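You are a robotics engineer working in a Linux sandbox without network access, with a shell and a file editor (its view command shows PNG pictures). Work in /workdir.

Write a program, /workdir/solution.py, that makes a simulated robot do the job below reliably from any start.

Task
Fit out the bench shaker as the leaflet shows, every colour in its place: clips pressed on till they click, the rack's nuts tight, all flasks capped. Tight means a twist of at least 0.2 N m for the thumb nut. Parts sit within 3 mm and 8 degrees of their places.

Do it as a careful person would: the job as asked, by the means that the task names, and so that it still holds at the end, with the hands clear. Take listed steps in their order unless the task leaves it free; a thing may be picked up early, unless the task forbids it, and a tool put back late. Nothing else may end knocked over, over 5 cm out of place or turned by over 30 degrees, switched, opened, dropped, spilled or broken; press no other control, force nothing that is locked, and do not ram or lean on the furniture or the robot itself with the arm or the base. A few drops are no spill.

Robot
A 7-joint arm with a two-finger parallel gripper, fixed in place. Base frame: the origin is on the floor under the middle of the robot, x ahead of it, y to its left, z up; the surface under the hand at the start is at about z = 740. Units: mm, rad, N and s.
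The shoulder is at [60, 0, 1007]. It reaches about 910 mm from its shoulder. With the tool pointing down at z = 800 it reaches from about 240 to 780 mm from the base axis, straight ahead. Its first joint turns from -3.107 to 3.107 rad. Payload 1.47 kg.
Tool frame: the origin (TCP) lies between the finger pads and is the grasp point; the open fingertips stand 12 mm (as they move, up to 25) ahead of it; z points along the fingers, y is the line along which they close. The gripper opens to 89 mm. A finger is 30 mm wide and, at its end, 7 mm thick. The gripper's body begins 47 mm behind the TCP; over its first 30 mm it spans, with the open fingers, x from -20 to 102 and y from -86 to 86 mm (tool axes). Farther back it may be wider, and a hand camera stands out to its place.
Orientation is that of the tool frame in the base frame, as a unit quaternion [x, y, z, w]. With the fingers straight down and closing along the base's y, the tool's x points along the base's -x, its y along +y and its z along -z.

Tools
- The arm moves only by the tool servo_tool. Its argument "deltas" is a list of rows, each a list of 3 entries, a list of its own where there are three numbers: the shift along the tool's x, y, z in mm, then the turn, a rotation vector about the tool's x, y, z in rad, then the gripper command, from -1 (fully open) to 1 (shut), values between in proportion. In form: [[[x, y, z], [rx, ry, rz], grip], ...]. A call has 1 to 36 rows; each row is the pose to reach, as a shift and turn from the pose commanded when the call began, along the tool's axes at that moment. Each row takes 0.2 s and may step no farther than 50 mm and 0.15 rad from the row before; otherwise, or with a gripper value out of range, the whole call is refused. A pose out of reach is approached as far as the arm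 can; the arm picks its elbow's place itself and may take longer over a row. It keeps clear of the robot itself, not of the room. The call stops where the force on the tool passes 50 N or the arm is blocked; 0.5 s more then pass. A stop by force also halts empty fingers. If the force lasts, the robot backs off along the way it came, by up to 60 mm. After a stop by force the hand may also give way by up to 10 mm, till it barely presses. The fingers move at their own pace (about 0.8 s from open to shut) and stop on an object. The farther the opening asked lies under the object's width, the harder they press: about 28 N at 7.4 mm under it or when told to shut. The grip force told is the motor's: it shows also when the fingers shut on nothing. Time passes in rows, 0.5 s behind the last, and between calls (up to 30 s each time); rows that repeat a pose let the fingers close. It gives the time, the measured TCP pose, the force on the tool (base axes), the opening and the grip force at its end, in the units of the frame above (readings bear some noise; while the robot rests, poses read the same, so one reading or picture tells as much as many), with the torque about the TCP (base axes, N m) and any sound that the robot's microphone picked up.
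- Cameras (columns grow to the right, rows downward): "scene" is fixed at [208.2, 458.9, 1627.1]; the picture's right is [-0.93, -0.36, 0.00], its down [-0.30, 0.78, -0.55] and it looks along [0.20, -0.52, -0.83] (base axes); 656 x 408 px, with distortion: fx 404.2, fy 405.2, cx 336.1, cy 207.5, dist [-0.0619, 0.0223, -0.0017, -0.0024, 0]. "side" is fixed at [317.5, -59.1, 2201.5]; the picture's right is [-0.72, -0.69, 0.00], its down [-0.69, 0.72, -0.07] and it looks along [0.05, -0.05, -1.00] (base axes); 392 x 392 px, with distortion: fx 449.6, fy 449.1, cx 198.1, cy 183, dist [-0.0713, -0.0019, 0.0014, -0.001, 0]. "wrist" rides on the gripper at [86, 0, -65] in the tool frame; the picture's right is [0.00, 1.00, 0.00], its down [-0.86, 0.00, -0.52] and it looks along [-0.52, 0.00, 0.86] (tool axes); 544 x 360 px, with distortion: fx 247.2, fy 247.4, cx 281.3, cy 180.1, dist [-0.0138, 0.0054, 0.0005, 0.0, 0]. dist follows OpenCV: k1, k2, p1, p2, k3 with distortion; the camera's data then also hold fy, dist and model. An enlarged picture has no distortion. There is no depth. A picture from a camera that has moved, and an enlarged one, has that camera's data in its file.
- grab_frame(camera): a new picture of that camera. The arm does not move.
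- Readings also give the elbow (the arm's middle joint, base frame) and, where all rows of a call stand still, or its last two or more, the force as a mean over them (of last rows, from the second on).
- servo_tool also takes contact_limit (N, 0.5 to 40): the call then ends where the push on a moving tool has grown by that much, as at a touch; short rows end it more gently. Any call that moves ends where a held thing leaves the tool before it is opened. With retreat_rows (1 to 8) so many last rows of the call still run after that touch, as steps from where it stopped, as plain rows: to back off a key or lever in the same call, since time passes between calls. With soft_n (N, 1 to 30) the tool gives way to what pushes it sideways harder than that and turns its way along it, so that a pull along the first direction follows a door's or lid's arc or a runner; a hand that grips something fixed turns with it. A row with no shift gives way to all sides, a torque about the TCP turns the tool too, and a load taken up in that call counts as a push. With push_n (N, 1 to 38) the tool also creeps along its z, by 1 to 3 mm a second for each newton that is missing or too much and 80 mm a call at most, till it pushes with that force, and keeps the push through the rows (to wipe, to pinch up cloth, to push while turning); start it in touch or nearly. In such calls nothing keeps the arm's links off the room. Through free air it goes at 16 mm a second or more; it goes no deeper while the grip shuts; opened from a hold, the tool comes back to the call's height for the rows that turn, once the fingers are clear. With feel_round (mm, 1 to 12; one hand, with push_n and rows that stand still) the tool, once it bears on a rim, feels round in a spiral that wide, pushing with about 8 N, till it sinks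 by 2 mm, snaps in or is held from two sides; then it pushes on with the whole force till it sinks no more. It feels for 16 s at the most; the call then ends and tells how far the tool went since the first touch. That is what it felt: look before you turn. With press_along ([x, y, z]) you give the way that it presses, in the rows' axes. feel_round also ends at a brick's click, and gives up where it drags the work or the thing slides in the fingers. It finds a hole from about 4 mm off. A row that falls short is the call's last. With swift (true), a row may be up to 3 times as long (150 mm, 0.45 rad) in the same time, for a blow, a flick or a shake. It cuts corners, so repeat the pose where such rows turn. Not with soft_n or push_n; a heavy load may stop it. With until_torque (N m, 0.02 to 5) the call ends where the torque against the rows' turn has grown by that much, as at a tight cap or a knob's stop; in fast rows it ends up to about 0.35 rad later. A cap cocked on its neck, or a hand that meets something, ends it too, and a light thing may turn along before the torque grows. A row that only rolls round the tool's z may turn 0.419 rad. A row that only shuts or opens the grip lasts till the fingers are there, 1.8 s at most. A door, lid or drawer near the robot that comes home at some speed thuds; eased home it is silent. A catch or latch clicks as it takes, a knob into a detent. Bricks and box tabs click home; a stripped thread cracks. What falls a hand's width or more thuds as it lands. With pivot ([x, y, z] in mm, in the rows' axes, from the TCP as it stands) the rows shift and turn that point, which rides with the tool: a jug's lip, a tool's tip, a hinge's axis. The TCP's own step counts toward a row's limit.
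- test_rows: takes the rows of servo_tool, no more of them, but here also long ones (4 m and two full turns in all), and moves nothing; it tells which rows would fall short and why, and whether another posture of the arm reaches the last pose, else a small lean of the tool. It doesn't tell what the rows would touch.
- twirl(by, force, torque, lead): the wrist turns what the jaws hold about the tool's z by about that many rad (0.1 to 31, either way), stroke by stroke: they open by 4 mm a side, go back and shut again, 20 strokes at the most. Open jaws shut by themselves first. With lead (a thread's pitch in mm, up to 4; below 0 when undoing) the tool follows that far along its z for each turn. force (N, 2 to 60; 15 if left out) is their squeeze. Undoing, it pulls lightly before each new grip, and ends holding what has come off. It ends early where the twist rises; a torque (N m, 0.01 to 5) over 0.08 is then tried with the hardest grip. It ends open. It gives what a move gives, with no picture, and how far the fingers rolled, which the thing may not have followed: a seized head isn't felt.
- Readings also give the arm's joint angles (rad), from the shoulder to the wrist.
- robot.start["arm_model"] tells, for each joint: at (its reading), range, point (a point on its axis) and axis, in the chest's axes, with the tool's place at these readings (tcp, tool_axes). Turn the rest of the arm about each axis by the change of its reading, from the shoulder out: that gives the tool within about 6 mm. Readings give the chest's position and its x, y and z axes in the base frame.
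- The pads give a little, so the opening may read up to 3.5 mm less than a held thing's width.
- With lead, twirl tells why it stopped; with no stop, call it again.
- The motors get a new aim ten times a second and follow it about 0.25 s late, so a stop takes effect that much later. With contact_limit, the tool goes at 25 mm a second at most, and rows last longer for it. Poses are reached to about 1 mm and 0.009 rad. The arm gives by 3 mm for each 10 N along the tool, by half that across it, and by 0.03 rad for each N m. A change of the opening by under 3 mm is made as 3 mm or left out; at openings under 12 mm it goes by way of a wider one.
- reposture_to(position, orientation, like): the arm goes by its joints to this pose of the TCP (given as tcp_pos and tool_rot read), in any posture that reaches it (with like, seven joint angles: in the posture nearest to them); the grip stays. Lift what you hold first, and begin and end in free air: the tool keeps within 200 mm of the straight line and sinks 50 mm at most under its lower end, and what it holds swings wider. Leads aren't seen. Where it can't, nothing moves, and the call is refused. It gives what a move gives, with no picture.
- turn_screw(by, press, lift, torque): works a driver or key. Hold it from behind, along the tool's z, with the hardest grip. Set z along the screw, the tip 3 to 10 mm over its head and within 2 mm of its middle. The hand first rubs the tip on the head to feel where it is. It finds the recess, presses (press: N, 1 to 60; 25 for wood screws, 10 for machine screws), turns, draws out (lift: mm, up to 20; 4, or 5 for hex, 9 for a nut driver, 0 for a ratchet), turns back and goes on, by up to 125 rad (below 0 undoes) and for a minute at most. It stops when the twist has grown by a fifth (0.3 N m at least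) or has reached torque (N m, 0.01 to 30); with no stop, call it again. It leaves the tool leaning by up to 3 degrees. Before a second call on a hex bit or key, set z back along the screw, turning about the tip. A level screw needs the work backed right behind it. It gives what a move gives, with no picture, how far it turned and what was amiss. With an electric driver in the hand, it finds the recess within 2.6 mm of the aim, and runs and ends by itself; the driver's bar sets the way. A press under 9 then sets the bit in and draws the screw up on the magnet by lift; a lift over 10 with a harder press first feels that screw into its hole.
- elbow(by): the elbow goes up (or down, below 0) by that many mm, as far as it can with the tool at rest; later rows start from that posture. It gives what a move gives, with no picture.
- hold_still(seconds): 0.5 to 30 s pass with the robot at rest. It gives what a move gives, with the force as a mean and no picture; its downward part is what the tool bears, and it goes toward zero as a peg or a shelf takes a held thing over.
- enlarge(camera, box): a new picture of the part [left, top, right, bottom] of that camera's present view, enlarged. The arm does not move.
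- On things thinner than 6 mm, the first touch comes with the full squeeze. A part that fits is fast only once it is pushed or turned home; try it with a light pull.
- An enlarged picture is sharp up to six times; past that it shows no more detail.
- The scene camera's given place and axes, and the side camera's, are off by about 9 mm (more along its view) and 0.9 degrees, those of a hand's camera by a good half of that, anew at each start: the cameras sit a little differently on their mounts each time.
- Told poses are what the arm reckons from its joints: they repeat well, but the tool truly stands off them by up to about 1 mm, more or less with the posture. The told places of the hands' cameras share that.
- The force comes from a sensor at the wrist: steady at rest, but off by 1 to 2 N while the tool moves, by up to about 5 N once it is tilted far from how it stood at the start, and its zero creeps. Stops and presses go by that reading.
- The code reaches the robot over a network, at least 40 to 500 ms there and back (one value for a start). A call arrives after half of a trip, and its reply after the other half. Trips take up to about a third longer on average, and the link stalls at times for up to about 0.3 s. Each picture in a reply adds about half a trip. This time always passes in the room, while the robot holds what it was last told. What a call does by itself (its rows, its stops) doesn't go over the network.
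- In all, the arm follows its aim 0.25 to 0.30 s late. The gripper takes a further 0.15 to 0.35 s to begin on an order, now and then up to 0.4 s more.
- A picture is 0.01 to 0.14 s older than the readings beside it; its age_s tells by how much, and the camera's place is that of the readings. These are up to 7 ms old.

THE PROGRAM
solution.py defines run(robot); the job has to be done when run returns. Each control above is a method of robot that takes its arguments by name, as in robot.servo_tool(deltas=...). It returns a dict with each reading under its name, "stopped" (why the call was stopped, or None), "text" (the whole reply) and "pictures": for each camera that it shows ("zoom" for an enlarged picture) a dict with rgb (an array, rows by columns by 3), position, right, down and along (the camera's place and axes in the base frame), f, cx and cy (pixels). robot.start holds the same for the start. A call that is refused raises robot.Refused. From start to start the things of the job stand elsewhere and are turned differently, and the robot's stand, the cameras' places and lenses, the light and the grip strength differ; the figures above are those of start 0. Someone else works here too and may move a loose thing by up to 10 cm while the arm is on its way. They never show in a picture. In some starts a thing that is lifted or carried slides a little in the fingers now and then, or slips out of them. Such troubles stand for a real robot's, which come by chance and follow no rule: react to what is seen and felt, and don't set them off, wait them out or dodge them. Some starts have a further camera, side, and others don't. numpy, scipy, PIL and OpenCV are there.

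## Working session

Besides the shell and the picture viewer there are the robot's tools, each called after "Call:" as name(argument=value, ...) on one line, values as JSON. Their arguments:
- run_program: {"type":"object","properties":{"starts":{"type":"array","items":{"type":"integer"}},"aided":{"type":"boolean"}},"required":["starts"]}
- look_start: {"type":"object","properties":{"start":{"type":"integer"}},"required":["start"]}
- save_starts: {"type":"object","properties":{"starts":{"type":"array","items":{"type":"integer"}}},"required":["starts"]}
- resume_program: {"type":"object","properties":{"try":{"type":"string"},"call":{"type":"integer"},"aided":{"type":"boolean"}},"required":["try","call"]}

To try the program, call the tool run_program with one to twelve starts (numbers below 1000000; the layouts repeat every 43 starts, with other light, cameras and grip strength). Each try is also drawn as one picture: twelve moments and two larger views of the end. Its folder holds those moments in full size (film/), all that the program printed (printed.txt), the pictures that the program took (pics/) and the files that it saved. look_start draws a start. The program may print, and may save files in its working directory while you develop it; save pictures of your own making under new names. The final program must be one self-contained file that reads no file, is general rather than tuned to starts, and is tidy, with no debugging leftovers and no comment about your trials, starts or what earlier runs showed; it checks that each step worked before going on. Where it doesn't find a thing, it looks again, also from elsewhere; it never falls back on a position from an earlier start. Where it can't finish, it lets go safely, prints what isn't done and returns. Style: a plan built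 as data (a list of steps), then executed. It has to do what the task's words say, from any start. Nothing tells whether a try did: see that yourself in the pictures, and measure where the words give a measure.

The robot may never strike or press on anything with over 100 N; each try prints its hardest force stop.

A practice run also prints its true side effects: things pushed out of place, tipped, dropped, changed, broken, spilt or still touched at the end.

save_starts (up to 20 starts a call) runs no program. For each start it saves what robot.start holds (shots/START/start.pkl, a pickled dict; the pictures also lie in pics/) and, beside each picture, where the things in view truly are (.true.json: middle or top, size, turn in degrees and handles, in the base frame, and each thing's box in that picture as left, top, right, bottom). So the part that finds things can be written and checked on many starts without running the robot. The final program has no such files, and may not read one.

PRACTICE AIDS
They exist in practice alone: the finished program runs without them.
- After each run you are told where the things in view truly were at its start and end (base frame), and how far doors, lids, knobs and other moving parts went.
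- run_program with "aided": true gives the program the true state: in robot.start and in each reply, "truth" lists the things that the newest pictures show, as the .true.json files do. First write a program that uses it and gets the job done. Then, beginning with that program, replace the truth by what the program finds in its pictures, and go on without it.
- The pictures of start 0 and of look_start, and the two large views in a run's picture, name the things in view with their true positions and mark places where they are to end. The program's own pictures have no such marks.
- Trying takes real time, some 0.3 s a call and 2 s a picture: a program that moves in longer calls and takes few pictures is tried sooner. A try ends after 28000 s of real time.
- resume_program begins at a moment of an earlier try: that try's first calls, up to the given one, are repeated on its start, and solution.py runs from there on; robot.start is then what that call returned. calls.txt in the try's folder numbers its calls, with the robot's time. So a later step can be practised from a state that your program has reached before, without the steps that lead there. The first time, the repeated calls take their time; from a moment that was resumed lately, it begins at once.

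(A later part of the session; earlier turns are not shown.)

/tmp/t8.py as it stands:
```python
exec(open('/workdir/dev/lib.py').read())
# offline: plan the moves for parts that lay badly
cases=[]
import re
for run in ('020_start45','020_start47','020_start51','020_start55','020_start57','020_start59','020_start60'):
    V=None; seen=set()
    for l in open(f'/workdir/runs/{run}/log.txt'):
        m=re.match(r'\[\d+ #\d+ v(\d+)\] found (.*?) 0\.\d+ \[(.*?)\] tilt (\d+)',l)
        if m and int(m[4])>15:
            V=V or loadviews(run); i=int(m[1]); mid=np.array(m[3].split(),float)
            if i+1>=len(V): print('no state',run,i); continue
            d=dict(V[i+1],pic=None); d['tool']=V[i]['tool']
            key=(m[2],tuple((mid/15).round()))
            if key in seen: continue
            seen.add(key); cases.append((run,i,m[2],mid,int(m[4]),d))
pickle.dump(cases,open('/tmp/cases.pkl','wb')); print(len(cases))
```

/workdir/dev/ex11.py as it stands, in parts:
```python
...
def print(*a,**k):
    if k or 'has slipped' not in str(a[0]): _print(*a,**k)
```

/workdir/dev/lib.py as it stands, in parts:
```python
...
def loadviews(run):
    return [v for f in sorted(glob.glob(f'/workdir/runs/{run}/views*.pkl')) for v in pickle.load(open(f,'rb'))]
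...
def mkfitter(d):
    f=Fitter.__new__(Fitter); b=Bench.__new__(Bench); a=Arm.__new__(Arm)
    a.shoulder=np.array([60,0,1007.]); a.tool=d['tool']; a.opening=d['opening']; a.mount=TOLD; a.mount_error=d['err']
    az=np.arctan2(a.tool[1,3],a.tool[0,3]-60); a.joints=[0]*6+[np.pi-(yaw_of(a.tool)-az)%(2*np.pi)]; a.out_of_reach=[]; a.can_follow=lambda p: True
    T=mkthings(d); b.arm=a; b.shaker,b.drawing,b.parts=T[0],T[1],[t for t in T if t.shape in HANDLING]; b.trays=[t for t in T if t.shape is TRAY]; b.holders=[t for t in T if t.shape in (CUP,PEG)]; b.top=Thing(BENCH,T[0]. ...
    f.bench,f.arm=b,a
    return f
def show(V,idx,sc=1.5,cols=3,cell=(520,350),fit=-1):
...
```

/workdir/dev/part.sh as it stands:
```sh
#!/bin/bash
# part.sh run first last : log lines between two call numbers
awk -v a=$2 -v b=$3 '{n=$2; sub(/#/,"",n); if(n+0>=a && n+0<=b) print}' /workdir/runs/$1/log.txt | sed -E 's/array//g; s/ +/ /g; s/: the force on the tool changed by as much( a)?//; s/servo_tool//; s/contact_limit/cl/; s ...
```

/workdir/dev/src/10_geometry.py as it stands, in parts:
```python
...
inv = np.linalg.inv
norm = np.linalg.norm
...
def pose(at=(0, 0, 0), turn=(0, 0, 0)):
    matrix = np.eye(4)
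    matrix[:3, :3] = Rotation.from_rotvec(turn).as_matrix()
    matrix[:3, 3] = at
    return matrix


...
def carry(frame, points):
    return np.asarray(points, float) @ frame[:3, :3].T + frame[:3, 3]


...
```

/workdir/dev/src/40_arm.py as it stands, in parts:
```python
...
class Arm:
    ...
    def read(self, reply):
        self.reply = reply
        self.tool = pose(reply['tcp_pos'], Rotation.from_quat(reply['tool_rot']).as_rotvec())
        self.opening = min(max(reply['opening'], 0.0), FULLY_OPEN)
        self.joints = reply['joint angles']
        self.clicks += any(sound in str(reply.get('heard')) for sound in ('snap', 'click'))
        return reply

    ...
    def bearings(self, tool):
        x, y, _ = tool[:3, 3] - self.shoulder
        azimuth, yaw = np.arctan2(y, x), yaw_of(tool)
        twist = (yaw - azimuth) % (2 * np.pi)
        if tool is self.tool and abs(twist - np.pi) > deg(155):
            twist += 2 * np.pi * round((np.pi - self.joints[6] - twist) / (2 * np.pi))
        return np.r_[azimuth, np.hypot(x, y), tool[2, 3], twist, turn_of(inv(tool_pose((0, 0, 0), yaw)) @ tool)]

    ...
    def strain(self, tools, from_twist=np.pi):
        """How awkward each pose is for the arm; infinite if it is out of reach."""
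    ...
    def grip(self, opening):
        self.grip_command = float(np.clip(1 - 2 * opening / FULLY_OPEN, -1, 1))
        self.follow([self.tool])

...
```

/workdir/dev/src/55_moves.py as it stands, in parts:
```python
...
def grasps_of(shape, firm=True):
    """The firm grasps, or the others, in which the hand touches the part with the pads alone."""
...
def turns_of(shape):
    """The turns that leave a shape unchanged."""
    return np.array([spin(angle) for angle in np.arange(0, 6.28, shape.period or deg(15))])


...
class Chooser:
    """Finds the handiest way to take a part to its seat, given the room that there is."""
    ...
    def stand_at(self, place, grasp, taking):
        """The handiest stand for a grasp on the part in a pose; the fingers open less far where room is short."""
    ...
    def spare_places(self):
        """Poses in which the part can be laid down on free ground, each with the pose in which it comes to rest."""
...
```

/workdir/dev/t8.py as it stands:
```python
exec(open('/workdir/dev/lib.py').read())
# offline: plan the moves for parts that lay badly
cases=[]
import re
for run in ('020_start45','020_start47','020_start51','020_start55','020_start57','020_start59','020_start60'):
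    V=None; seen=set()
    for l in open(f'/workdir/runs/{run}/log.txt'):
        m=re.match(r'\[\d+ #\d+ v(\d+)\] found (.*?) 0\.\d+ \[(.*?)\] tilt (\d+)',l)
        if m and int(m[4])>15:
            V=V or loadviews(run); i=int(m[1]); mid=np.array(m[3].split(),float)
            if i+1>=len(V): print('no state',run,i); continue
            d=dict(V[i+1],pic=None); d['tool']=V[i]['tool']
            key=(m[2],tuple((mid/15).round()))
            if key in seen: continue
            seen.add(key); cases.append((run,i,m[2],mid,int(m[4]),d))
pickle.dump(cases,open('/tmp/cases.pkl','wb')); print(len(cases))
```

```bash
cd /workdir && (dev/part.sh 021_start65 648 660 150; dev/part.sh 021_start65 695 707 150;  dev/part.sh 021_start65 758 770 150; dev/part.sh 021_start64 420 436 150; dev/part.sh 021_start64 552 580 170;dev/part.sh 021_start64 774 786 150; dev/part.sh 021_start67 978 990 150) | grep "hover\|low \|cl'\|grip\|move\|would\|found"; grep -n "yellow cap" runs/021_start65/log.txt | grep -v fallen | tail -6 | cut -c1-170
```

```text
[1953 #652 v161] found orange tube 0.69 [351.69 443.55 758.33] tilt 81 true-est [-0.7, 0.4, -0.3] tilt 81
[1953 #652 v161] move orange tube cost 49.9 lean 70.0 gcost 7.0 firm jaw 13 from [ 80. 14. -11. -1.] to [96. 0. 70. 0.] place [52. 28. 5.5] tilt 0.0
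[1976 #657 v162] hover orange tube q 0.5 off [-0.29 -0.04 -2.94] true-est [1.3, -1.7, -0.1] tilt 81
[1981 #659 v162]  {'cl': 5} stopped in row 15 [367.1, 417.5, 786.3] F [-0.9, -0.1, 0.2] op 31.7 []
[1981 #660 v163] low orange tube q 0.0 off [0. 0. 0.] tool off [-2. -0.47 -0.78]
[2069 #695 v173] found orange tube 0.69 [351.61 443.66 758.17] tilt 81 true-est [-0.6, 0.3, -0.2] tilt 81
[2069 #695 v173] move orange tube cost 52.1 lean 70.0 gcost 7.0 firm jaw 13 from [ 80. 14. -11. -1.] to [96. 0. 70. 0.] place [52. 28. 5.5] tilt 0.0
[2103 #701 v174] hover orange tube q 0.47 off [ -1.65 1.06 -10.72] true-est [6.4, -7.9, -0.1] tilt 81
[2103 #701 v174] move orange tube cost 39.8 lean -70.0 gcost 7.0 firm jaw 13 from [255. 1. 11. 0.] to [276. -0. -70. 0.] place [52. 28. 5.5] tilt 0.0
[2116 #707 v175] hover orange tube q 0.7 off [ 1.59 -0.41 10.89] true-est [-0.9, 0.3, -0.3] tilt 81
[2116 #707 v175] move orange tube cost 51.0 lean 70.0 gcost 7.0 firm jaw 13 from [ 80. 14. -11. -1.] to [96. 0. 70. 0.] place [52. 28. 5.5] tilt 0.0
[2258 #762 v187] found white tube 0.43 [379.98 450.88 760.81] tilt 73 true-est [-1.0, 0.1, -0.8] tilt 79
[2258 #762 v187] move white tube cost 90.0 lean -70.0 gcost 7 firm jaw 6 from [215. 0. 3. 0.] to [143. -0. 0. -0.] place [ 87.71 362.24 -62.62] tilt 7
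[2290 #767 v188] hover white tube q 0.76 off [-0.99 -0.64 -3.8 ] true-est [-0.5, -3.8, -0.7] tilt 79
[2294 #769 v188]  {'cl': 5} stopped in row 12 [379.6, 479.0, 783.2] F [-0.3, -0.2, 0.3] op 22.4 []
[2294 #770 v189] low white tube q 0.75 off [-0.8 0.38 -3.67] tool off [ -2.47 -0.37 -12.59]
[1301 #427 v108] found purple tube 0.62 [594.65 243.1 752.53] tilt 88 true-est [0.4, -1.1, 0.5] tilt 89
[1301 #427 v108] move purple tube cost 71.5 lean -90.0 gcost 12 firm jaw 13 from [93. -0. -2. 0.] to [322. 0. -1. 0.] place [-81.67 383.98 -62.33] til
[1328 #432 v109] hover purple tube q 0.72 off [-0.12 0.74 0.2 ] true-est [0.7, -1.1, 0.3] tilt 89
[1333 #435 v110] low purple tube q 0.78 off [-0.33 -0.26 -5.1 ] tool off [-5.53 -0.09 0.18]
[1689 #573 v142] found white tube 0.7 [518.96 210.35 752.43] tilt 88 true-est [1.0, -1.4, 0.6] tilt 89
[1689 #573 v142] TROUBLE the hand finds no way to move the white tube
[1689 #573 v142] TROUBLE the hand finds no way to move the white tube
[1689 #573 v142] TROUBLE the hand finds no way to move the white tube
[1689 #573 v142] TROUBLE the hand finds no way to move the white tube
[1689 #573 v142] TROUBLE the hand finds no way to move the white tube
[1689 #573 v142] move red flask cost 1.1 lean -0.0 gcost 0.0 firm jaw 13 from [54. -0. 0. 0.] to [51. -0. -0. 0.] place [-42. 117. 8.] tilt 0.0
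[1725 #578 v143] hover red flask q 0.87 off [-0.18 0.49 0.58] true-est [0.1, -1.0, 0.6] tilt 0
[2226 #779 v192] hover green cap q 0.56 off [-0.04 -0.48 -0.31] true-est [-0.7, -0.4, -0.3] tilt 180
[2228 #781 v192]  {'cl': 5} stopped in row 3 [487.4, -231.7, 823.3] F [1.3, 0.3, 0.9] op 41.2 []
[2228 #782 v193] low green cap q 0.51 off [ 0.64 -0.03 0.16] tool off [-32.27 -1.15 -39.6 ]
[3143 #980 v235] hollow 1 0.54 0.91
[3143 #980 v235] hollow -1 0.16 -0.11
[3143 #980 v235] hollow -1 0.53 0.05
[3143 #980 v235] hollow 1 0.16 -0.01
[3143 #980 v235] found green cap 0.77 [554.46 11.5 758.87] tilt 90 true-est [-0.5, 0.5, -0.9] tilt 90
[3143 #980 v235] move green cap cost 41.5 lean 55.0 gcost 9 firm jaw 13 from [148. 0. -35. -0.] to [170. -0. 55. -0.] place [-42. -39. 66.5] tilt 0.0
[3167 #985 v236] hover green cap q 0.67 off [ 0.22 -0.33 0.41] true-est [-0.6, 1.0, -0.6] tilt 90
[3173 #988 v237] low green cap q 0.68 off [ 0. 0.21 -0.05] tool off [ 0.08 0.61 -0.35]
[3179 #989 v237] grip 31.9 28.0 [0.2, -1.5, 0.8]
460:[3315 #1148 v289] low yellow cap q 0.78 off [-0.07 -0.22 -0.14] tool off [ 0.16 -0.32  0.01]
462:[3326 #1151 v289] DROP yellow cap 32 69 [ 29.92 186.63   4.33]
464:[3334 #1156 v289] TROUBLE the yellow cap has slipped
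465:[3335 #1157 v289] LOST yellow cap [443.82 485.37 846.65]
502:<run_path>.Trouble: the yellow cap has slipped
528:RuntimeError: NOT FOUND yellow cap
```

```bash
cd /workdir && cat > /tmp/s1.py <<'E'
exec(open('/workdir/dev/lib.py').read())
import re
sel=[]
def at(run,calls):
    V=loadviews(run)
    for c in calls: sel.append(V[c] if c<300 else [v for v in V if v['call']<=c and v['by'].startswith('sight')][-1])
at('021_start63',[234]); at('021_start67',[127,990]); at('021_start65',[660,701,770,292]); at('021_start64',[436,786])
show(sel,range(len(sel)),fit=0)
E
python3 /tmp/s1.py
```

```text
(no output)
```

View /tmp/a.png

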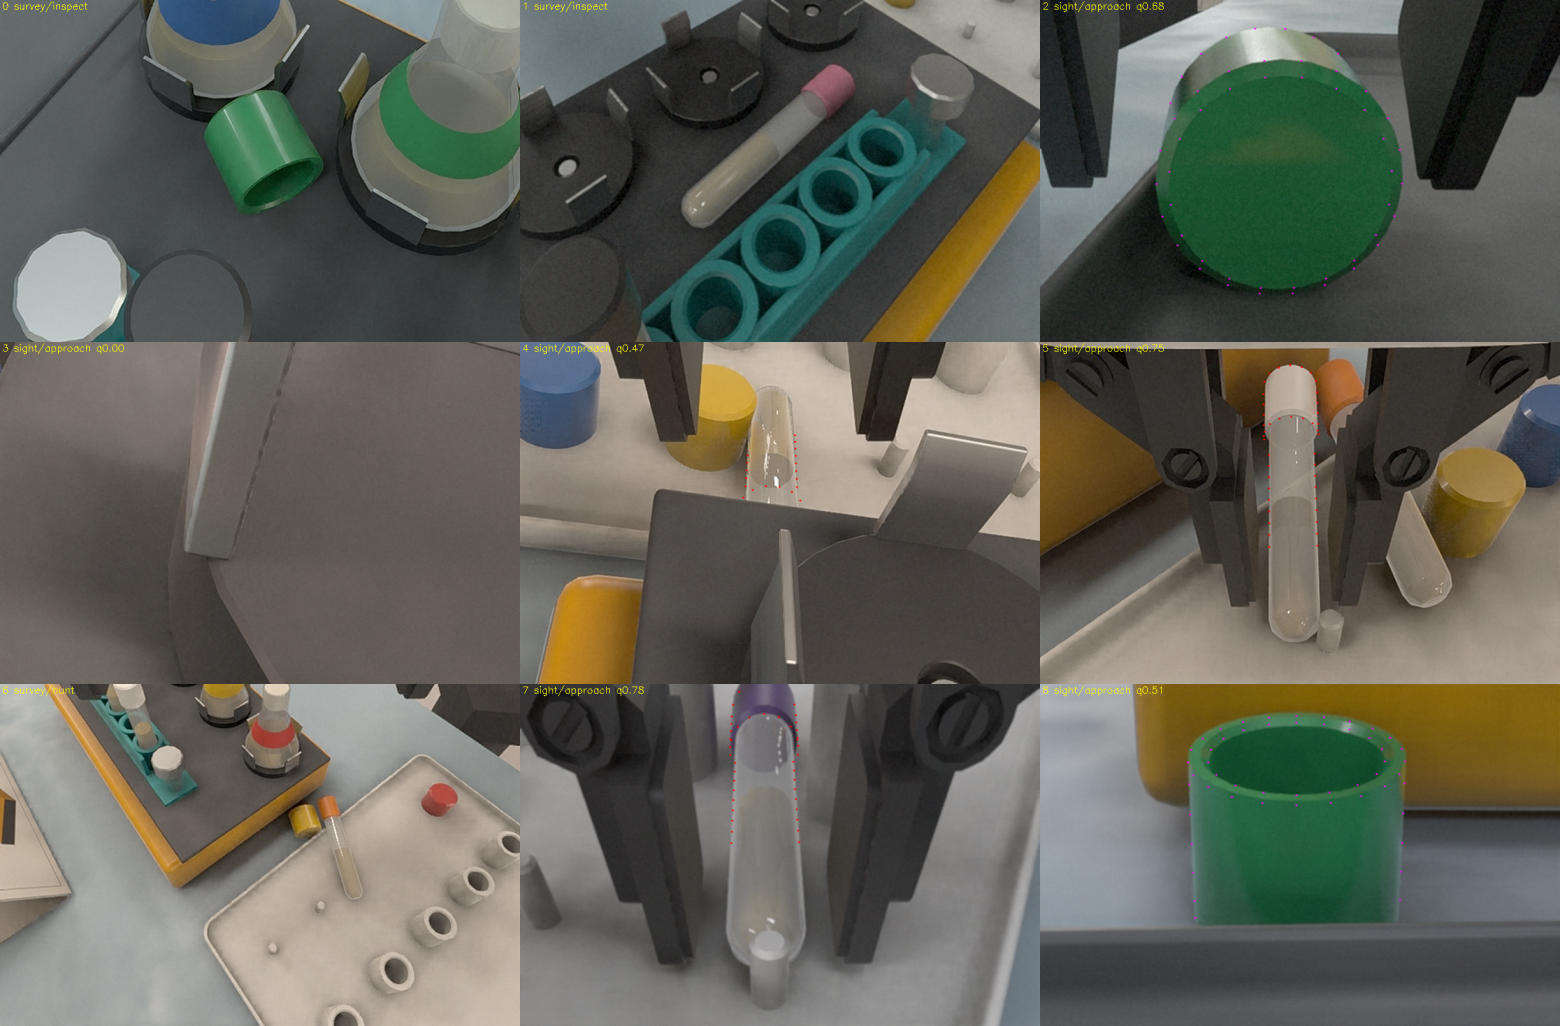

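```bash
cd /workdir && sed -i "s/for run in (.*):/for run in [os.path.basename(r) for r in sorted(glob.glob('\/workdir\/runs\/02[01]_*')) if glob.glob(r+'\/views*') and 'start62' not in r]:/" dev/t8.py && python3 dev/t8.py && cat > /tmp/t10.py <<'E'
exec(open('/workdir/dev/lib.py').read())
cases=pickle.load(open('/tmp/cases.pkl','rb')); ims=[]
for k,(run,i,name,mid,tilt,d) in enumerate(cases):
    if (run[-2:],name) not in (('63','green cap'),('67','pink tube'),('64','white tube')): continue
    f=mkfitter(d); b=f.bench; b.load=None
    part=min((p for p in b.parts if str(p)==name),key=lambda p:norm(p.middle-mid))
    seat=next(p for s,p in b.berths if s is part.shape)
    c=Chooser(b,part,seat); print(k,run,name,carry(inv(b.shaker.pose),part.middle).round(),(inv(b.shaker.pose)@part.pose)[:3,2].round(2),'spare',len(list(c.spare_places())))
    for firm in (True,False):
        r=[]
        for g in grasps_of(part.shape,firm):
            tools=part.pose@turns_of(part.shape)@g.tool
            for t in tools[np.isfinite(c.arm.strain(tools))]:
                room=c.room(t,g.grip.width+6.5); tips=next(room)
                if tips>-2: rest=min(room); r.append((min(tips-1.2,rest-2).round(1),tips.round(1),rest.round(1),g.cost,round(g.grip.width),np.degrees(c.arm.bearings(t)[3:6]).round().tolist(),float(c.stand_at(part.pose,g,True).cost)))
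        r.sort(key=lambda x:-x[0]); print('  ',firm,sum(x[0]>0 for x in r),[tuple(np.array(y).tolist() for y in x) for x in r[:3]])
E
timeout 550 python3 /tmp/t10.py; grep "fallen.*cap" runs/021_start65/log.txt | sed -n '4,7p' | cut -c1-240
```

```text
67
34 021_start63 green cap [-12. -82.  16.] [-0.53 -0.85 -0.  ] spare 152
   True 0 [(-1.8, 1.7, 0.2, 5, 28, [250.0, 15.0, 15.0], inf), (-2.2, 2.6, -0.2, 7.0, 28, [250.0, 15.0, 10.0], inf), (-2.5, -0.7, -0.5, 4, 28, [250.0, 15.0, 15.0], inf)]
   False 1 [(0.2, 1.5, 2.2, 13, 38, [204.0, 11.0, -11.0], inf), (-1.5, 1.1, 0.5, 13, 38, [204.0, 11.0, 4.0], inf), (-2.0, -0.8, -0.0, 10, 38, [204.0, 11.0, -11.0], inf)]
39 021_start64 white tube [-42. 258. -61.] [0.05 1.   0.03] spare 73
   True 0 [(-1.4, 1.8, 0.6, 12, 16, [241.0, 0.0, 37.0], inf), (-1.9, -0.4, 0.1, 12, 16, [241.0, 0.0, -3.0], inf), (-1.9, -0.4, 0.1, 12, 16, [61.0, -0.0, 3.0], inf)]
   False 0 []
62 021_start67 pink tube [10. 37. 10.] [-0.05  1.    0.02] spare 74
   True 0 [(-0.2, 4.7, 1.8, 7.0, 19, [265.0, 0.0, 11.0], inf), (-0.2, 4.7, 1.8, 7.0, 19, [85.0, -0.0, -11.0], inf), (-0.4, 4.3, 1.6, 7.0, 19, [266.0, 0.0, 16.0], inf)]
   False 0 []
[3063 #1059 v266] fallen [('cap', 0.0, [627.0, 348.0, 831.0], 92), ('yellow cap', 0.0, [652.0, 330.0, 828.0], 85), ('yellow cap', 0.0, [651.0, 329.0, 827.0], 100), ('cap', 0.0, [635.0, 342.0, 830.0], 87)]
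[3105 #1071 v270] fallen [('green cap', 0.76, [837.0, 90.0, 759.0], 89), ('green cap', 0.75, [837.0, 89.0, 758.0], 92), ('green cap', 0.64, [837.0, 89.0, 759.0], 11), ('green cap', 0.63, [837.0, 90.0, 756.0], 92)]
[3142 #1083 v274] fallen [('green cap', 0.8, [836.0, 89.0, 759.0], 93), ('green cap', 0.69, [836.0, 89.0, 759.0], 91), ('green cap', 0.68, [836.0, 89.0, 759.0], 91), ('green cap', 0.66, [837.0, 90.0, 759.0], 95)]
[3230 #1114 v281] fallen [('green cap', 0.84, [755.0, 70.0, 759.0], 90), ('green cap', 0.84, [755.0, 70.0, 759.0], 90), ('green cap', 0.84, [755.0, 70.0, 759.0], 90), ('green cap', 0.71, [755.0, 71.0, 759.0], 92)]
```

```bash
cd /workdir && wc -l dev/src/* && cat dev/build.sh && cat dev/ed.py && cat dev/debug.py && cat dev/src/10_geometry.py dev/src/20_shapes.py
```

```text
  186 dev/src/10_geometry.py
  171 dev/src/20_shapes.py
  408 dev/src/30_vision.py
  173 dev/src/40_arm.py
  434 dev/src/50_bench.py
  217 dev/src/55_moves.py
  328 dev/src/60_job.py
   13 dev/src/90_run.py
 1930 total
#!/bin/bash
cd /workdir; cat dev/src/*.py > solution.py
[ "$1" = final ] || cat dev/debug.py $1 >> solution.py
python3 -m py_compile solution.py && wc -l solution.py
def sub(f,a,b,n=1):
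    import glob
    p=glob.glob('/workdir/dev/src/'+f+'*')[0]; s=open(p).read(); assert s.count(a)>=1,(f,a); assert n==0 or s.count(a)==n,(f,a,s.count(a)); open(p,'w').write(s.replace(a,b))

# ---- development only
import pickle, time, traceback, os, sys
np.set_printoptions(suppress=True, linewidth=200, precision=2)
LOG=open('log.txt','w'); VIEWS=[]; STATE={}
def note(*a):
    print(f"[{STATE.get('t',0):.0f} #{STATE.get('calls',0)} v{len(VIEWS)-1}]",*a,file=LOG); LOG.flush()
def truth_of(part):
    return [t for t in (VIEWS[-1]['truth'] or []) if part.shape.name in t['name'] and part.colour in t['name']]
def truth_off(part):
    T=truth_of(part)
    if not T: return ''
    t=min(T,key=lambda t:norm(np.array(t['centre'])-part.middle))
    return f"true-est {(t['centre']-part.middle).round(1).tolist()} tilt {t['tilt']}"
_bi=Bench.__init__
def _init(self,robot): _bi(self,robot); STATE['bench']=self
Bench.__init__=_init
_look=Arm.look
def _l(self,points=None):
    v=_look(self,points); b=STATE['bench']; v.index=len(VIEWS); r=STATE['last']
    VIEWS.append(dict(pic=r['pictures']['zoom'],tool=self.tool,opening=self.opening,err=self.mount_error,by=sys._getframe(1).f_code.co_name+'/'+sys._getframe(2).f_code.co_name,truth=r.get('truth'),call=STATE.get('calls'),fits=[],
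        things=[(t.shape.name,t.colour,t.pose.copy(),t is b.load,b.shaker is not None and t in b.shaker.riders) for t in [b.shaker,b.drawing,*b.parts,*b.trays,*b.holders] if t is not None],hold=b.hold,grey=b.dark_grey,joints=self.joints))
    return v
Arm.look=_l
_refine=refine
def refine(thing,views,*a,**k):
    r=_refine(thing,views,*a,**k)
    if len(views)==1: VIEWS[views[0].index]['fits'].append((thing.shape.name,thing.colour,thing.pose.copy(),thing.quality,[(o.shape.name,o.pose.copy()) for o in thing.riders]))
    return r
class Counter:
    def __init__(s,r): s.r=r; s.start=r.start; s.Refused=r.Refused
    def __getattr__(s,n):
        f=getattr(s.r,n)
        def g(**k):
            STATE['calls']=STATE.get('calls',0)+1; r=f(**k); STATE['last']=r; STATE['t']=r.get('time_s',STATE.get('t',0))
            if r.get('stopped') or r.get('heard') or n not in('servo_tool','enlarge','test_rows') or any(('reach' in x and 'every' not in x) or 'short' in x for x in r) or 'push_n' in k:
                note('   ',n,{a:b for a,b in k.items() if a!='deltas'},(r.get('stopped') or '')[:60],r.get('heard',''),r.get('tcp_pos'),'F',r.get('contact_force'),'op',r.get('opening'),[l for l in r['text'].split('\n') if l.startswith(('stopped:','fingers','out of','felt','the ','would')) and 'changed by as much' not in l])
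            return r
        return g
_run=run
def run(robot):
    t=time.process_time()
    try: _run(Counter(robot))
    except Exception: traceback.print_exc(file=LOG); print('CRASH',traceback.format_exc()[-300:])
    note('end; cpu',round(time.process_time()-t),'views',len(VIEWS)); LOG.close()
    for v in VIEWS: v['pic']=dict(v['pic'],rgb=cv2.imencode('.png',v['pic']['rgb'])[1])
    for k in range(0,len(VIEWS),80): pickle.dump(VIEWS[k:k+80],open(f'views{k//80:02d}.pkl','wb'))
"""Fits out the bench shaker as its leaflet shows.

The hand camera finds the shaker, reads the leaflet and locates every part by
fitting edge models to its pictures.  The job is then built as a list of steps
and executed; each step looks before it grips, looks again before it puts down,
and checks its result.  Units are mm, rad, N and s; poses are 4 x 4 matrices.
"""
import itertools
from contextlib import suppress
from dataclasses import dataclass, field
from functools import cached_property, lru_cache

import cv2
import numpy as np
from scipy.ndimage import gaussian_filter1d, maximum_filter
from scipy.optimize import least_squares
from scipy.sparse import coo_matrix
from scipy.sparse.csgraph import dijkstra
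from scipy.spatial.transform import Rotation

deg = np.radians
inv = np.linalg.inv
norm = np.linalg.norm


class Trouble(Exception):
    """A step has not worked."""


# ------------------------------------------------------------------ geometry

def pose(at=(0, 0, 0), turn=(0, 0, 0)):
    matrix = np.eye(4)
    matrix[:3, :3] = Rotation.from_rotvec(turn).as_matrix()
    matrix[:3, 3] = at
    return matrix


def shift(x=0.0, y=0.0, z=0.0):
    return pose((x, y, z))


def spin(angle):
    return pose(turn=(0, 0, angle))


def tip(angle):
    return pose(turn=(0, angle, 0))


def carry(frame, points):
    return np.asarray(points, float) @ frame[:3, :3].T + frame[:3, 3]


def turn_of(frame):
    return Rotation.from_matrix(frame[:3, :3]).as_rotvec()


def yaw_of(frame):
    """The heading of a frame, read from its y axis so that a lean about it does not matter."""
    return np.arctan2(-frame[0, 1], frame[1, 1])


def tilt_between(frame, other):
    return np.arccos(np.clip(frame[:3, 2] @ other[:3, 2], -1, 1))


def heading(angle):
    return np.array([np.cos(angle), np.sin(angle), 0.0])


def wrapped(angle, period=2 * np.pi):
    return (angle + period / 2) % period - period / 2


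def block(x, y, z):
    """A box from its three ranges, as centre, half sizes and a flag for 'round'."""
    spans = np.array([x, y, z], float)
    return [*spans.mean(1), *np.ptp(spans, axis=1) / 2, 0]


def drum(radius, z, x=0.0, y=0.0):
    """A cylinder along z, in the same form as a block."""
    return [x, y, np.mean(z), radius, radius, np.ptp(z) / 2, 1]


class Solids:
    """Blocks and drums placed in the room, for clearance and for lines of sight."""

    def __init__(self, placed):
        pairs = [(frame, solid) for frame, solids in placed for solid in solids]
        self.axes = np.array([frame[:3, :3] for frame, _ in pairs])
        self.centre = np.array([carry(frame, solid[:3]) for frame, solid in pairs])
        self.half = np.array([solid[3:6] for _, solid in pairs])
        self.round = np.array([bool(solid[6]) for _, solid in pairs])
        self.extent = np.einsum('nij,nj->ni', np.abs(self.axes), self.half)

    def distance(self, points, enough=25.0):
        """The least distance from the points to the solids, up to `enough`; below 0 inside."""
        low, high, columns = self.centre - self.extent - enough, self.centre + self.extent + enough, points.T.copy()
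        near = np.flatnonzero(((high > columns.min(1)) & (low < columns.max(1))).all(1))
        solid, point = np.nonzero(((columns > low[near, :, None]) & (columns < high[near, :, None])).all(1))
        solid = near[solid]
        local = np.einsum('ni,nij->jn', points[point] - self.centre[solid], self.axes[solid])
        x, y, z = np.abs(local) - self.half[solid].T
        side = np.where(self.round[solid], np.hypot(*local[:2]) - self.half[solid, 0], corner_distance(x, y))
        return corner_distance(side, z).min(initial=enough)

    def hide(self, points, eye):
        """Which of the points the solids hide from the eye."""
        start, step = (points - self.centre[:, None]) @ self.axes, (eye - points) @ self.axes + 1e-9
        half = np.maximum(self.half - 0.3, 0.05)[:, None]
        cuts = np.stack([(-half - start) / step, (half - start) / step])
        enter, leave = cuts.min(0).max(-1), cuts.max(0).min(-1)
        speed = (step[..., :2] ** 2).sum(-1)
        middle = -(start[..., :2] * step[..., :2]).sum(-1) / speed
        spread = middle ** 2 - ((start[..., :2] ** 2).sum(-1) - half[..., 0] ** 2) / speed
        spread = np.where(self.round[:, None], np.sqrt(spread.clip(0)), np.inf)
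        enter, leave = np.maximum(enter, middle - spread), np.minimum(leave, middle + spread)
        return (np.maximum(enter, 0) < np.minimum(leave, 1)).any(0)


def corner_distance(a, b):
    """The signed distance to a solid that ends at two faces, from those to the faces."""
    return np.hypot(a.clip(0), b.clip(0)) + np.maximum(a, b).clip(None, 0)


def skin(solids, step=8.0):
    """Points all over the faces of solids."""
    points = []
    for *centre, half_x, half_y, half_z, is_round in solids:
        half = np.array([half_x, half_y, half_z])
        for axis in range(3):
            lines = [np.linspace(-1, 1, 2 + (k != axis) * int(2 * half[k] / step)) for k in range(3)]
            unit = np.stack(np.meshgrid(*lines), -1).reshape(-1, 3)
            if is_round:
                unit[:, :2] /= norm(unit[:, :2], axis=1, keepdims=True).clip(1)
            points.append(centre + unit * half)
    return np.unique(np.concatenate(points), axis=0)


class Relief:
    """The height of the topmost surface all over the bench, in square cells."""

    CELL = 2.0

    def __init__(self, points, centre, floor):
        self.corner = centre[:2] - 450 * self.CELL
        heights = np.full((900, 900), floor, np.float32)
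        np.maximum.at(heights, self.cells(points), points[:, 2].astype(np.float32))
        self.heights = cv2.morphologyEx(heights, cv2.MORPH_CLOSE, np.ones((3, 3)))

    def cells(self, points):
        index = ((points[..., :2] - self.corner) / self.CELL).round().astype(int).clip(0, 899)
        return index[..., 0], index[..., 1]

    def disc(self, radius):
        return cv2.getStructuringElement(cv2.MORPH_ELLIPSE, (2 * round(radius / self.CELL) + 1,) * 2)

    def highest(self, radius):
        """For each cell, the highest surface within the radius."""
        return cv2.dilate(self.heights, self.disc(radius))

    def lowest(self, radius):
        return cv2.erode(self.heights, self.disc(radius))


def cheapest_way(costs, axes, first, last):
    """The nodes of the cheapest way through a lattice with these axes and these costs for each mm."""
    numbers = np.arange(costs.size).reshape(costs.shape)
    links = []
    for step in list(itertools.product((-1, 0, 1), repeat=3))[14:]:
        here, there = (tuple(slice(int(k * side > 0), -1 if k * side < 0 else None) for k in step) for side in (-1, 1))
        weights = (costs[here] + costs[there]) * (norm(step @ axes) + 0.5)
        links.append([values[np.isfinite(weights)] for values in (weights, numbers[here], numbers[there])])
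    weights, *ends = map(np.concatenate, zip(*links))
    graph = coo_matrix((weights, ends), (costs.size,) * 2)
    totals, onward = dijkstra(graph, False, numbers[tuple(last)], return_predecessors=True)
    nodes = [numbers[tuple(first)]]
    if np.isinf(totals[nodes[0]]):
        raise Trouble('there is no free way')
    while onward[nodes[-1]] >= 0:
        nodes.append(onward[nodes[-1]])
    return np.transpose(np.unravel_index(nodes, costs.shape))


# ------------------------------------------------------------------ shapes
# An edge is cut into pieces of five points each.  A part's frame stands in the
# middle of its foot, z up; the shaker's lies in the middle of the platform's
# top, x to the back and y to the left.

def piece_steps(pieces):
    return (np.arange(pieces * 5) + 0.5).reshape(pieces, 5, 1) / (pieces * 5)


def rim(radius, z, x=0.0, y=0.0):
    angle = 2 * np.pi * piece_steps(int(np.clip(radius * 1.6, 8, 28)))
    return np.concatenate([x + radius * np.cos(angle), y + radius * np.sin(angle), z + 0 * angle], axis=-1)


def line(start, end, piece=6.0):
    start, end = np.array(start, float), np.array(end, float)
    return start + (end - start) * piece_steps(max(int(norm(end - start) / piece), 1))


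def outline(half_x, half_y, z):
    corners = [(half_x, half_y, z), (-half_x, half_y, z), (-half_x, -half_y, z), (half_x, -half_y, z)]
    return [line(corners[k - 1], corners[k], 8.0) for k in range(4)]


@dataclass(eq=False)
class Shape:
    name: str
    solids: list                    # what the hand must keep clear of, and what blocks the view
    marks: list                     # edges that stay where they are from wherever one looks
    walls: list = ()                # round walls (radius, z, radius, z, x, y), whose outlines show
    plates: list = ()               # plates (half length, half width, z, z), whose outlines show
    paint: np.ndarray = None        # points on or in it at which a picture shows its colour
    period: float = 0.0             # the least turn that leaves it unchanged; 0 if it is round
    lying: float = 90.0             # its tilt on its side, in degrees

    def edges(self, eye):
        """All edges, with the outlines of the walls as seen from the eye (given in this frame)."""
        found = list(self.marks)
        for half_x, half_y, low, high in self.plates:
            facing = (eye[0] > half_x, eye[1] > half_y, eye[0] < -half_x, eye[1] < -half_y)
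            found += [outline(half_x, half_y, low if facing[k] else high)[k] for k in range(4)]
        for r0, z0, r1, z1, x, y in self.walls:
            away = eye[:2] - (x, y)
            cosine = (r0 + (r1 - r0) / (z1 - z0) * (eye[2] - z0)) / max(norm(away), 1e-6)
            if abs(cosine) < 0.9:
                for side in (-1, 1):
                    out = heading(np.arctan2(away[1], away[0]) + side * np.arccos(cosine))
                    found.append(line(out * r0 + (x, y, z0), out * r1 + (x, y, z1), 4.0))
        return np.concatenate(found)

    @cached_property
    def corners(self):
        """The corners of the box round it."""
        solids = np.array(self.solids)
        low, high = (solids[:, :3] - solids[:, 3:6]).min(0), (solids[:, :3] + solids[:, 3:6]).max(0)
        return np.array(list(itertools.product(*zip(low, high))))

    @cached_property
    def middle(self):
        return self.corners.mean(0)

    @cached_property
    def skin(self):
        return skin(self.solids)

    @cached_property
    def fine_skin(self):
        return skin(self.solids, Relief.CELL)


SNAP_STUDS = [(-42.0, y) for y in (117.0, 39.0, -39.0, -117.0)]
THREADED_STUDS = [(52.0, y) for y in (93.0, -93.0)]
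SOCKETS = [56.0, 28.0, 0.0, -28.0, -56.0]
TRAY_DEPTH = 69.5                   # of the trays' floors under the platform
BENCH_DEPTH = 73.5
QUARTERS = [spin(k * np.pi / 2) for k in range(4)]

SHAKER = Shape(
    'shaker',
    solids=[block((-85, 85), (-156, 156), (-3.4, 0)), block((-100, 100), (-140, 140), (-BENCH_DEPTH, -20)),
            *[drum(5, (0, 5.8), x, y) for x, y in SNAP_STUDS], *[drum(4, (0, 21.7), x, y) for x, y in THREADED_STUDS]],
    marks=[*[rim(r, z, x, y) for x, y in SNAP_STUDS for r, z in ((5, 5.8), (3.5, 7.3))],
           *[rim(r, z, x, y) for x, y in THREADED_STUDS for r, z in ((4, 21.7), (3, 22.8))]],
    walls=[(4, 2, 4, 20, x, y) for x, y in THREADED_STUDS],
    plates=[(85, 156, -3.4, 0)],
    paint=rim(30, 0)[:, 0], period=2 * np.pi)
BENCH = Shape('bench', solids=[block((-900, 900), (-900, 900), (-200, 0))], marks=[])
TRAY = Shape(
    'tray',
    solids=[block((-160, 160), (-125, 125), (-4, 0)),
            *[block((side * 155, side * 160), (-125, 125), (0, 10)) for side in (-1, 1)],
            *[block((-160, 160), (side * 120, side * 125), (0, 10)) for side in (-1, 1)]],
    marks=[side[2:-2] for side in outline(159.8, 124.8, 9.8)], period=np.pi)
CUP = Shape('cup', solids=[drum(13, (0, 33))], marks=[])
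PEG = Shape('peg', solids=[drum(3, (0, 12))], marks=[])
RACK = Shape(
    'rack',
    solids=[block((-105.8, 105.8), (-16.9, 16.9), (0, 6.2)), block((-69, 69), (-15, 15), (0, 30)),
            *[drum(13.4, (0, 33), x) for x in SOCKETS]],
    marks=[*[rim(4.8, 6.2, x) for x in (-93, 93)], *[rim(r, 33, x) for x in SOCKETS for r in (13.4, 9.6)]],
    plates=[(105.8, 16.9, 0, 6.2)], period=np.pi)
NUT = Shape(
    'nut',
    solids=[drum(12.85, (29.3, 41.85)), drum(11.6, (30, 43)), drum(8, (0, 28))],
    marks=[rim(11.6, 43), rim(12.85, 41.85), rim(12.85, 29.3), rim(8, 0.3)],
    walls=[(12.85, 29, 12.85, 41, 0, 0), (8, 2, 8, 26, 0, 0)], lying=80.5)
CLIP = Shape(
    'clip',
    solids=[drum(28.6, (0, 7.5)), *[block((side * 26.4, side * 27.6), (-8, 8), (0, 25)) for side in (-1, 1)],
            *[block((-8, 8), (side * 26.4, side * 27.6), (0, 25)) for side in (-1, 1)]],
    marks=[rim(28.6, 7.5), rim(5.6, 7.5), rim(28.6, 0),
           *[carry(quarter, line((r, -7.5, z), (r, 7.5, z), 3.0))
             for quarter in QUARTERS for r, z in ((28.95, 28.7), (30.1, 28.3))]],
    period=np.pi / 2, lying=93.0)
TUBE = Shape(
    'tube',
    solids=[drum(9.5, (79, 98.7)), drum(8.3, (80, 100)), drum(7.9, (0, 80))],
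    marks=[rim(8.3, 100), rim(9.5, 98.7), rim(9.5, 79)],
    walls=[(9.5, 77, 9.5, 98, 0, 0), (7.9, 36, 7.9, 74, 0, 0)],
    paint=np.concatenate([rim(4, z)[:, 0] for z in (87, 94)]), lying=89.0)
FLASK = Shape(
    'flask',
    solids=[drum(25.5, (0, 6.5)), drum(22, (0, 17)), drum(19.65, (0, 27.2)), drum(14.5, (0, 42.9)),
            drum(12.2, (0, 53)), drum(9.53, (0, 80))],
    marks=[rim(9.53, 80), rim(9.53, 63.2), rim(14.5, 42.9), rim(19.65, 27.2), rim(25.5, 6.5)],
    walls=[(19.65, 27.2, 14.5, 42.9, 0, 0), (9.53, 68, 9.53, 79, 0, 0)],
    paint=rim(17.4, 35)[:, 0], lying=102.0)
CAP = Shape(
    'cap',
    solids=[drum(14.2, (0, 23.4)), drum(12.72, (0, 25))],
    marks=[rim(12.72, 25), rim(14.2, 23.4), rim(14.2, 0), rim(11.6, 0)],
    walls=[(14.2, 1, 14.2, 23, 0, 0)],
    paint=np.concatenate([rim(9, z)[:, 0] for z in (5, 20)]))

# The leaflet's drawing "from above" is the fitted-out platform at a smaller scale.
DRAWING_SCALE = 0.345
DRAWING = Shape(
    'leaflet', solids=[block((-47, 285), (-118, 320), (-60, 0))],
    marks=[DRAWING_SCALE * edge for edge in (
        *[line(piece[0, 0], piece[-1, -1], 20.0) for piece in outline(85, 156, 0)],
        *[rim(20, 0, x, y)[::2] for x, y in SNAP_STUDS], *[rim(12, 0, x, y)[::2] for x, y in THREADED_STUDS])])


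def tip_ahead(opening):
    """How far the fingertips stand ahead of the TCP."""
    return np.sqrt(55.0 ** 2 - (opening / 2 - 8.9) ** 2) - 30.0


def finger_solids(opening):
    """The fingers and their links in the tool frame, the two fingertips first."""
    end, inner = tip_ahead(opening), opening / 2
    links = [((-15, 15), (inner, inner + 7), (end - 12, end)),
             ((-15, 15), (inner, inner + 14), (end - 45, end - 12)),
             ((-16, 16), (inner, inner + 30), (end - 62, end - 44)),
             ((-12, 12), (20, 53 + 0.42 * opening), (end - 90, end - 60))]
    return [block(x, side * np.array(y), z) for x, y, z in links for side in (-1, 1)]


HAND_BODY = [block((-20, 33), (-50, 50), (-90, -47)), block((-38, 38), (-53, 53), (-260, -90)),
             block((-55, -30), (-18, 18), (-119, -81)), block((35, 80), (-6, 6), (-128, -85)),
             block((73, 101), (-15, 15), (-90, -64)), block((80, 108), (-15, 15), (-99, -75))]
WRIST = [drum(105, (-310, -205))]


@lru_cache(maxsize=None)
def hand_skin(opening):
    """Points on the fingertips, on the rest of the hand, and round the wrist."""
    fingers = finger_solids(opening)
    return skin(fingers[:2], 5.0), np.vstack([skin(fingers[2:], 10.0), skin(HAND_BODY, 15.0)]), skin(WRIST, 30.0)
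```

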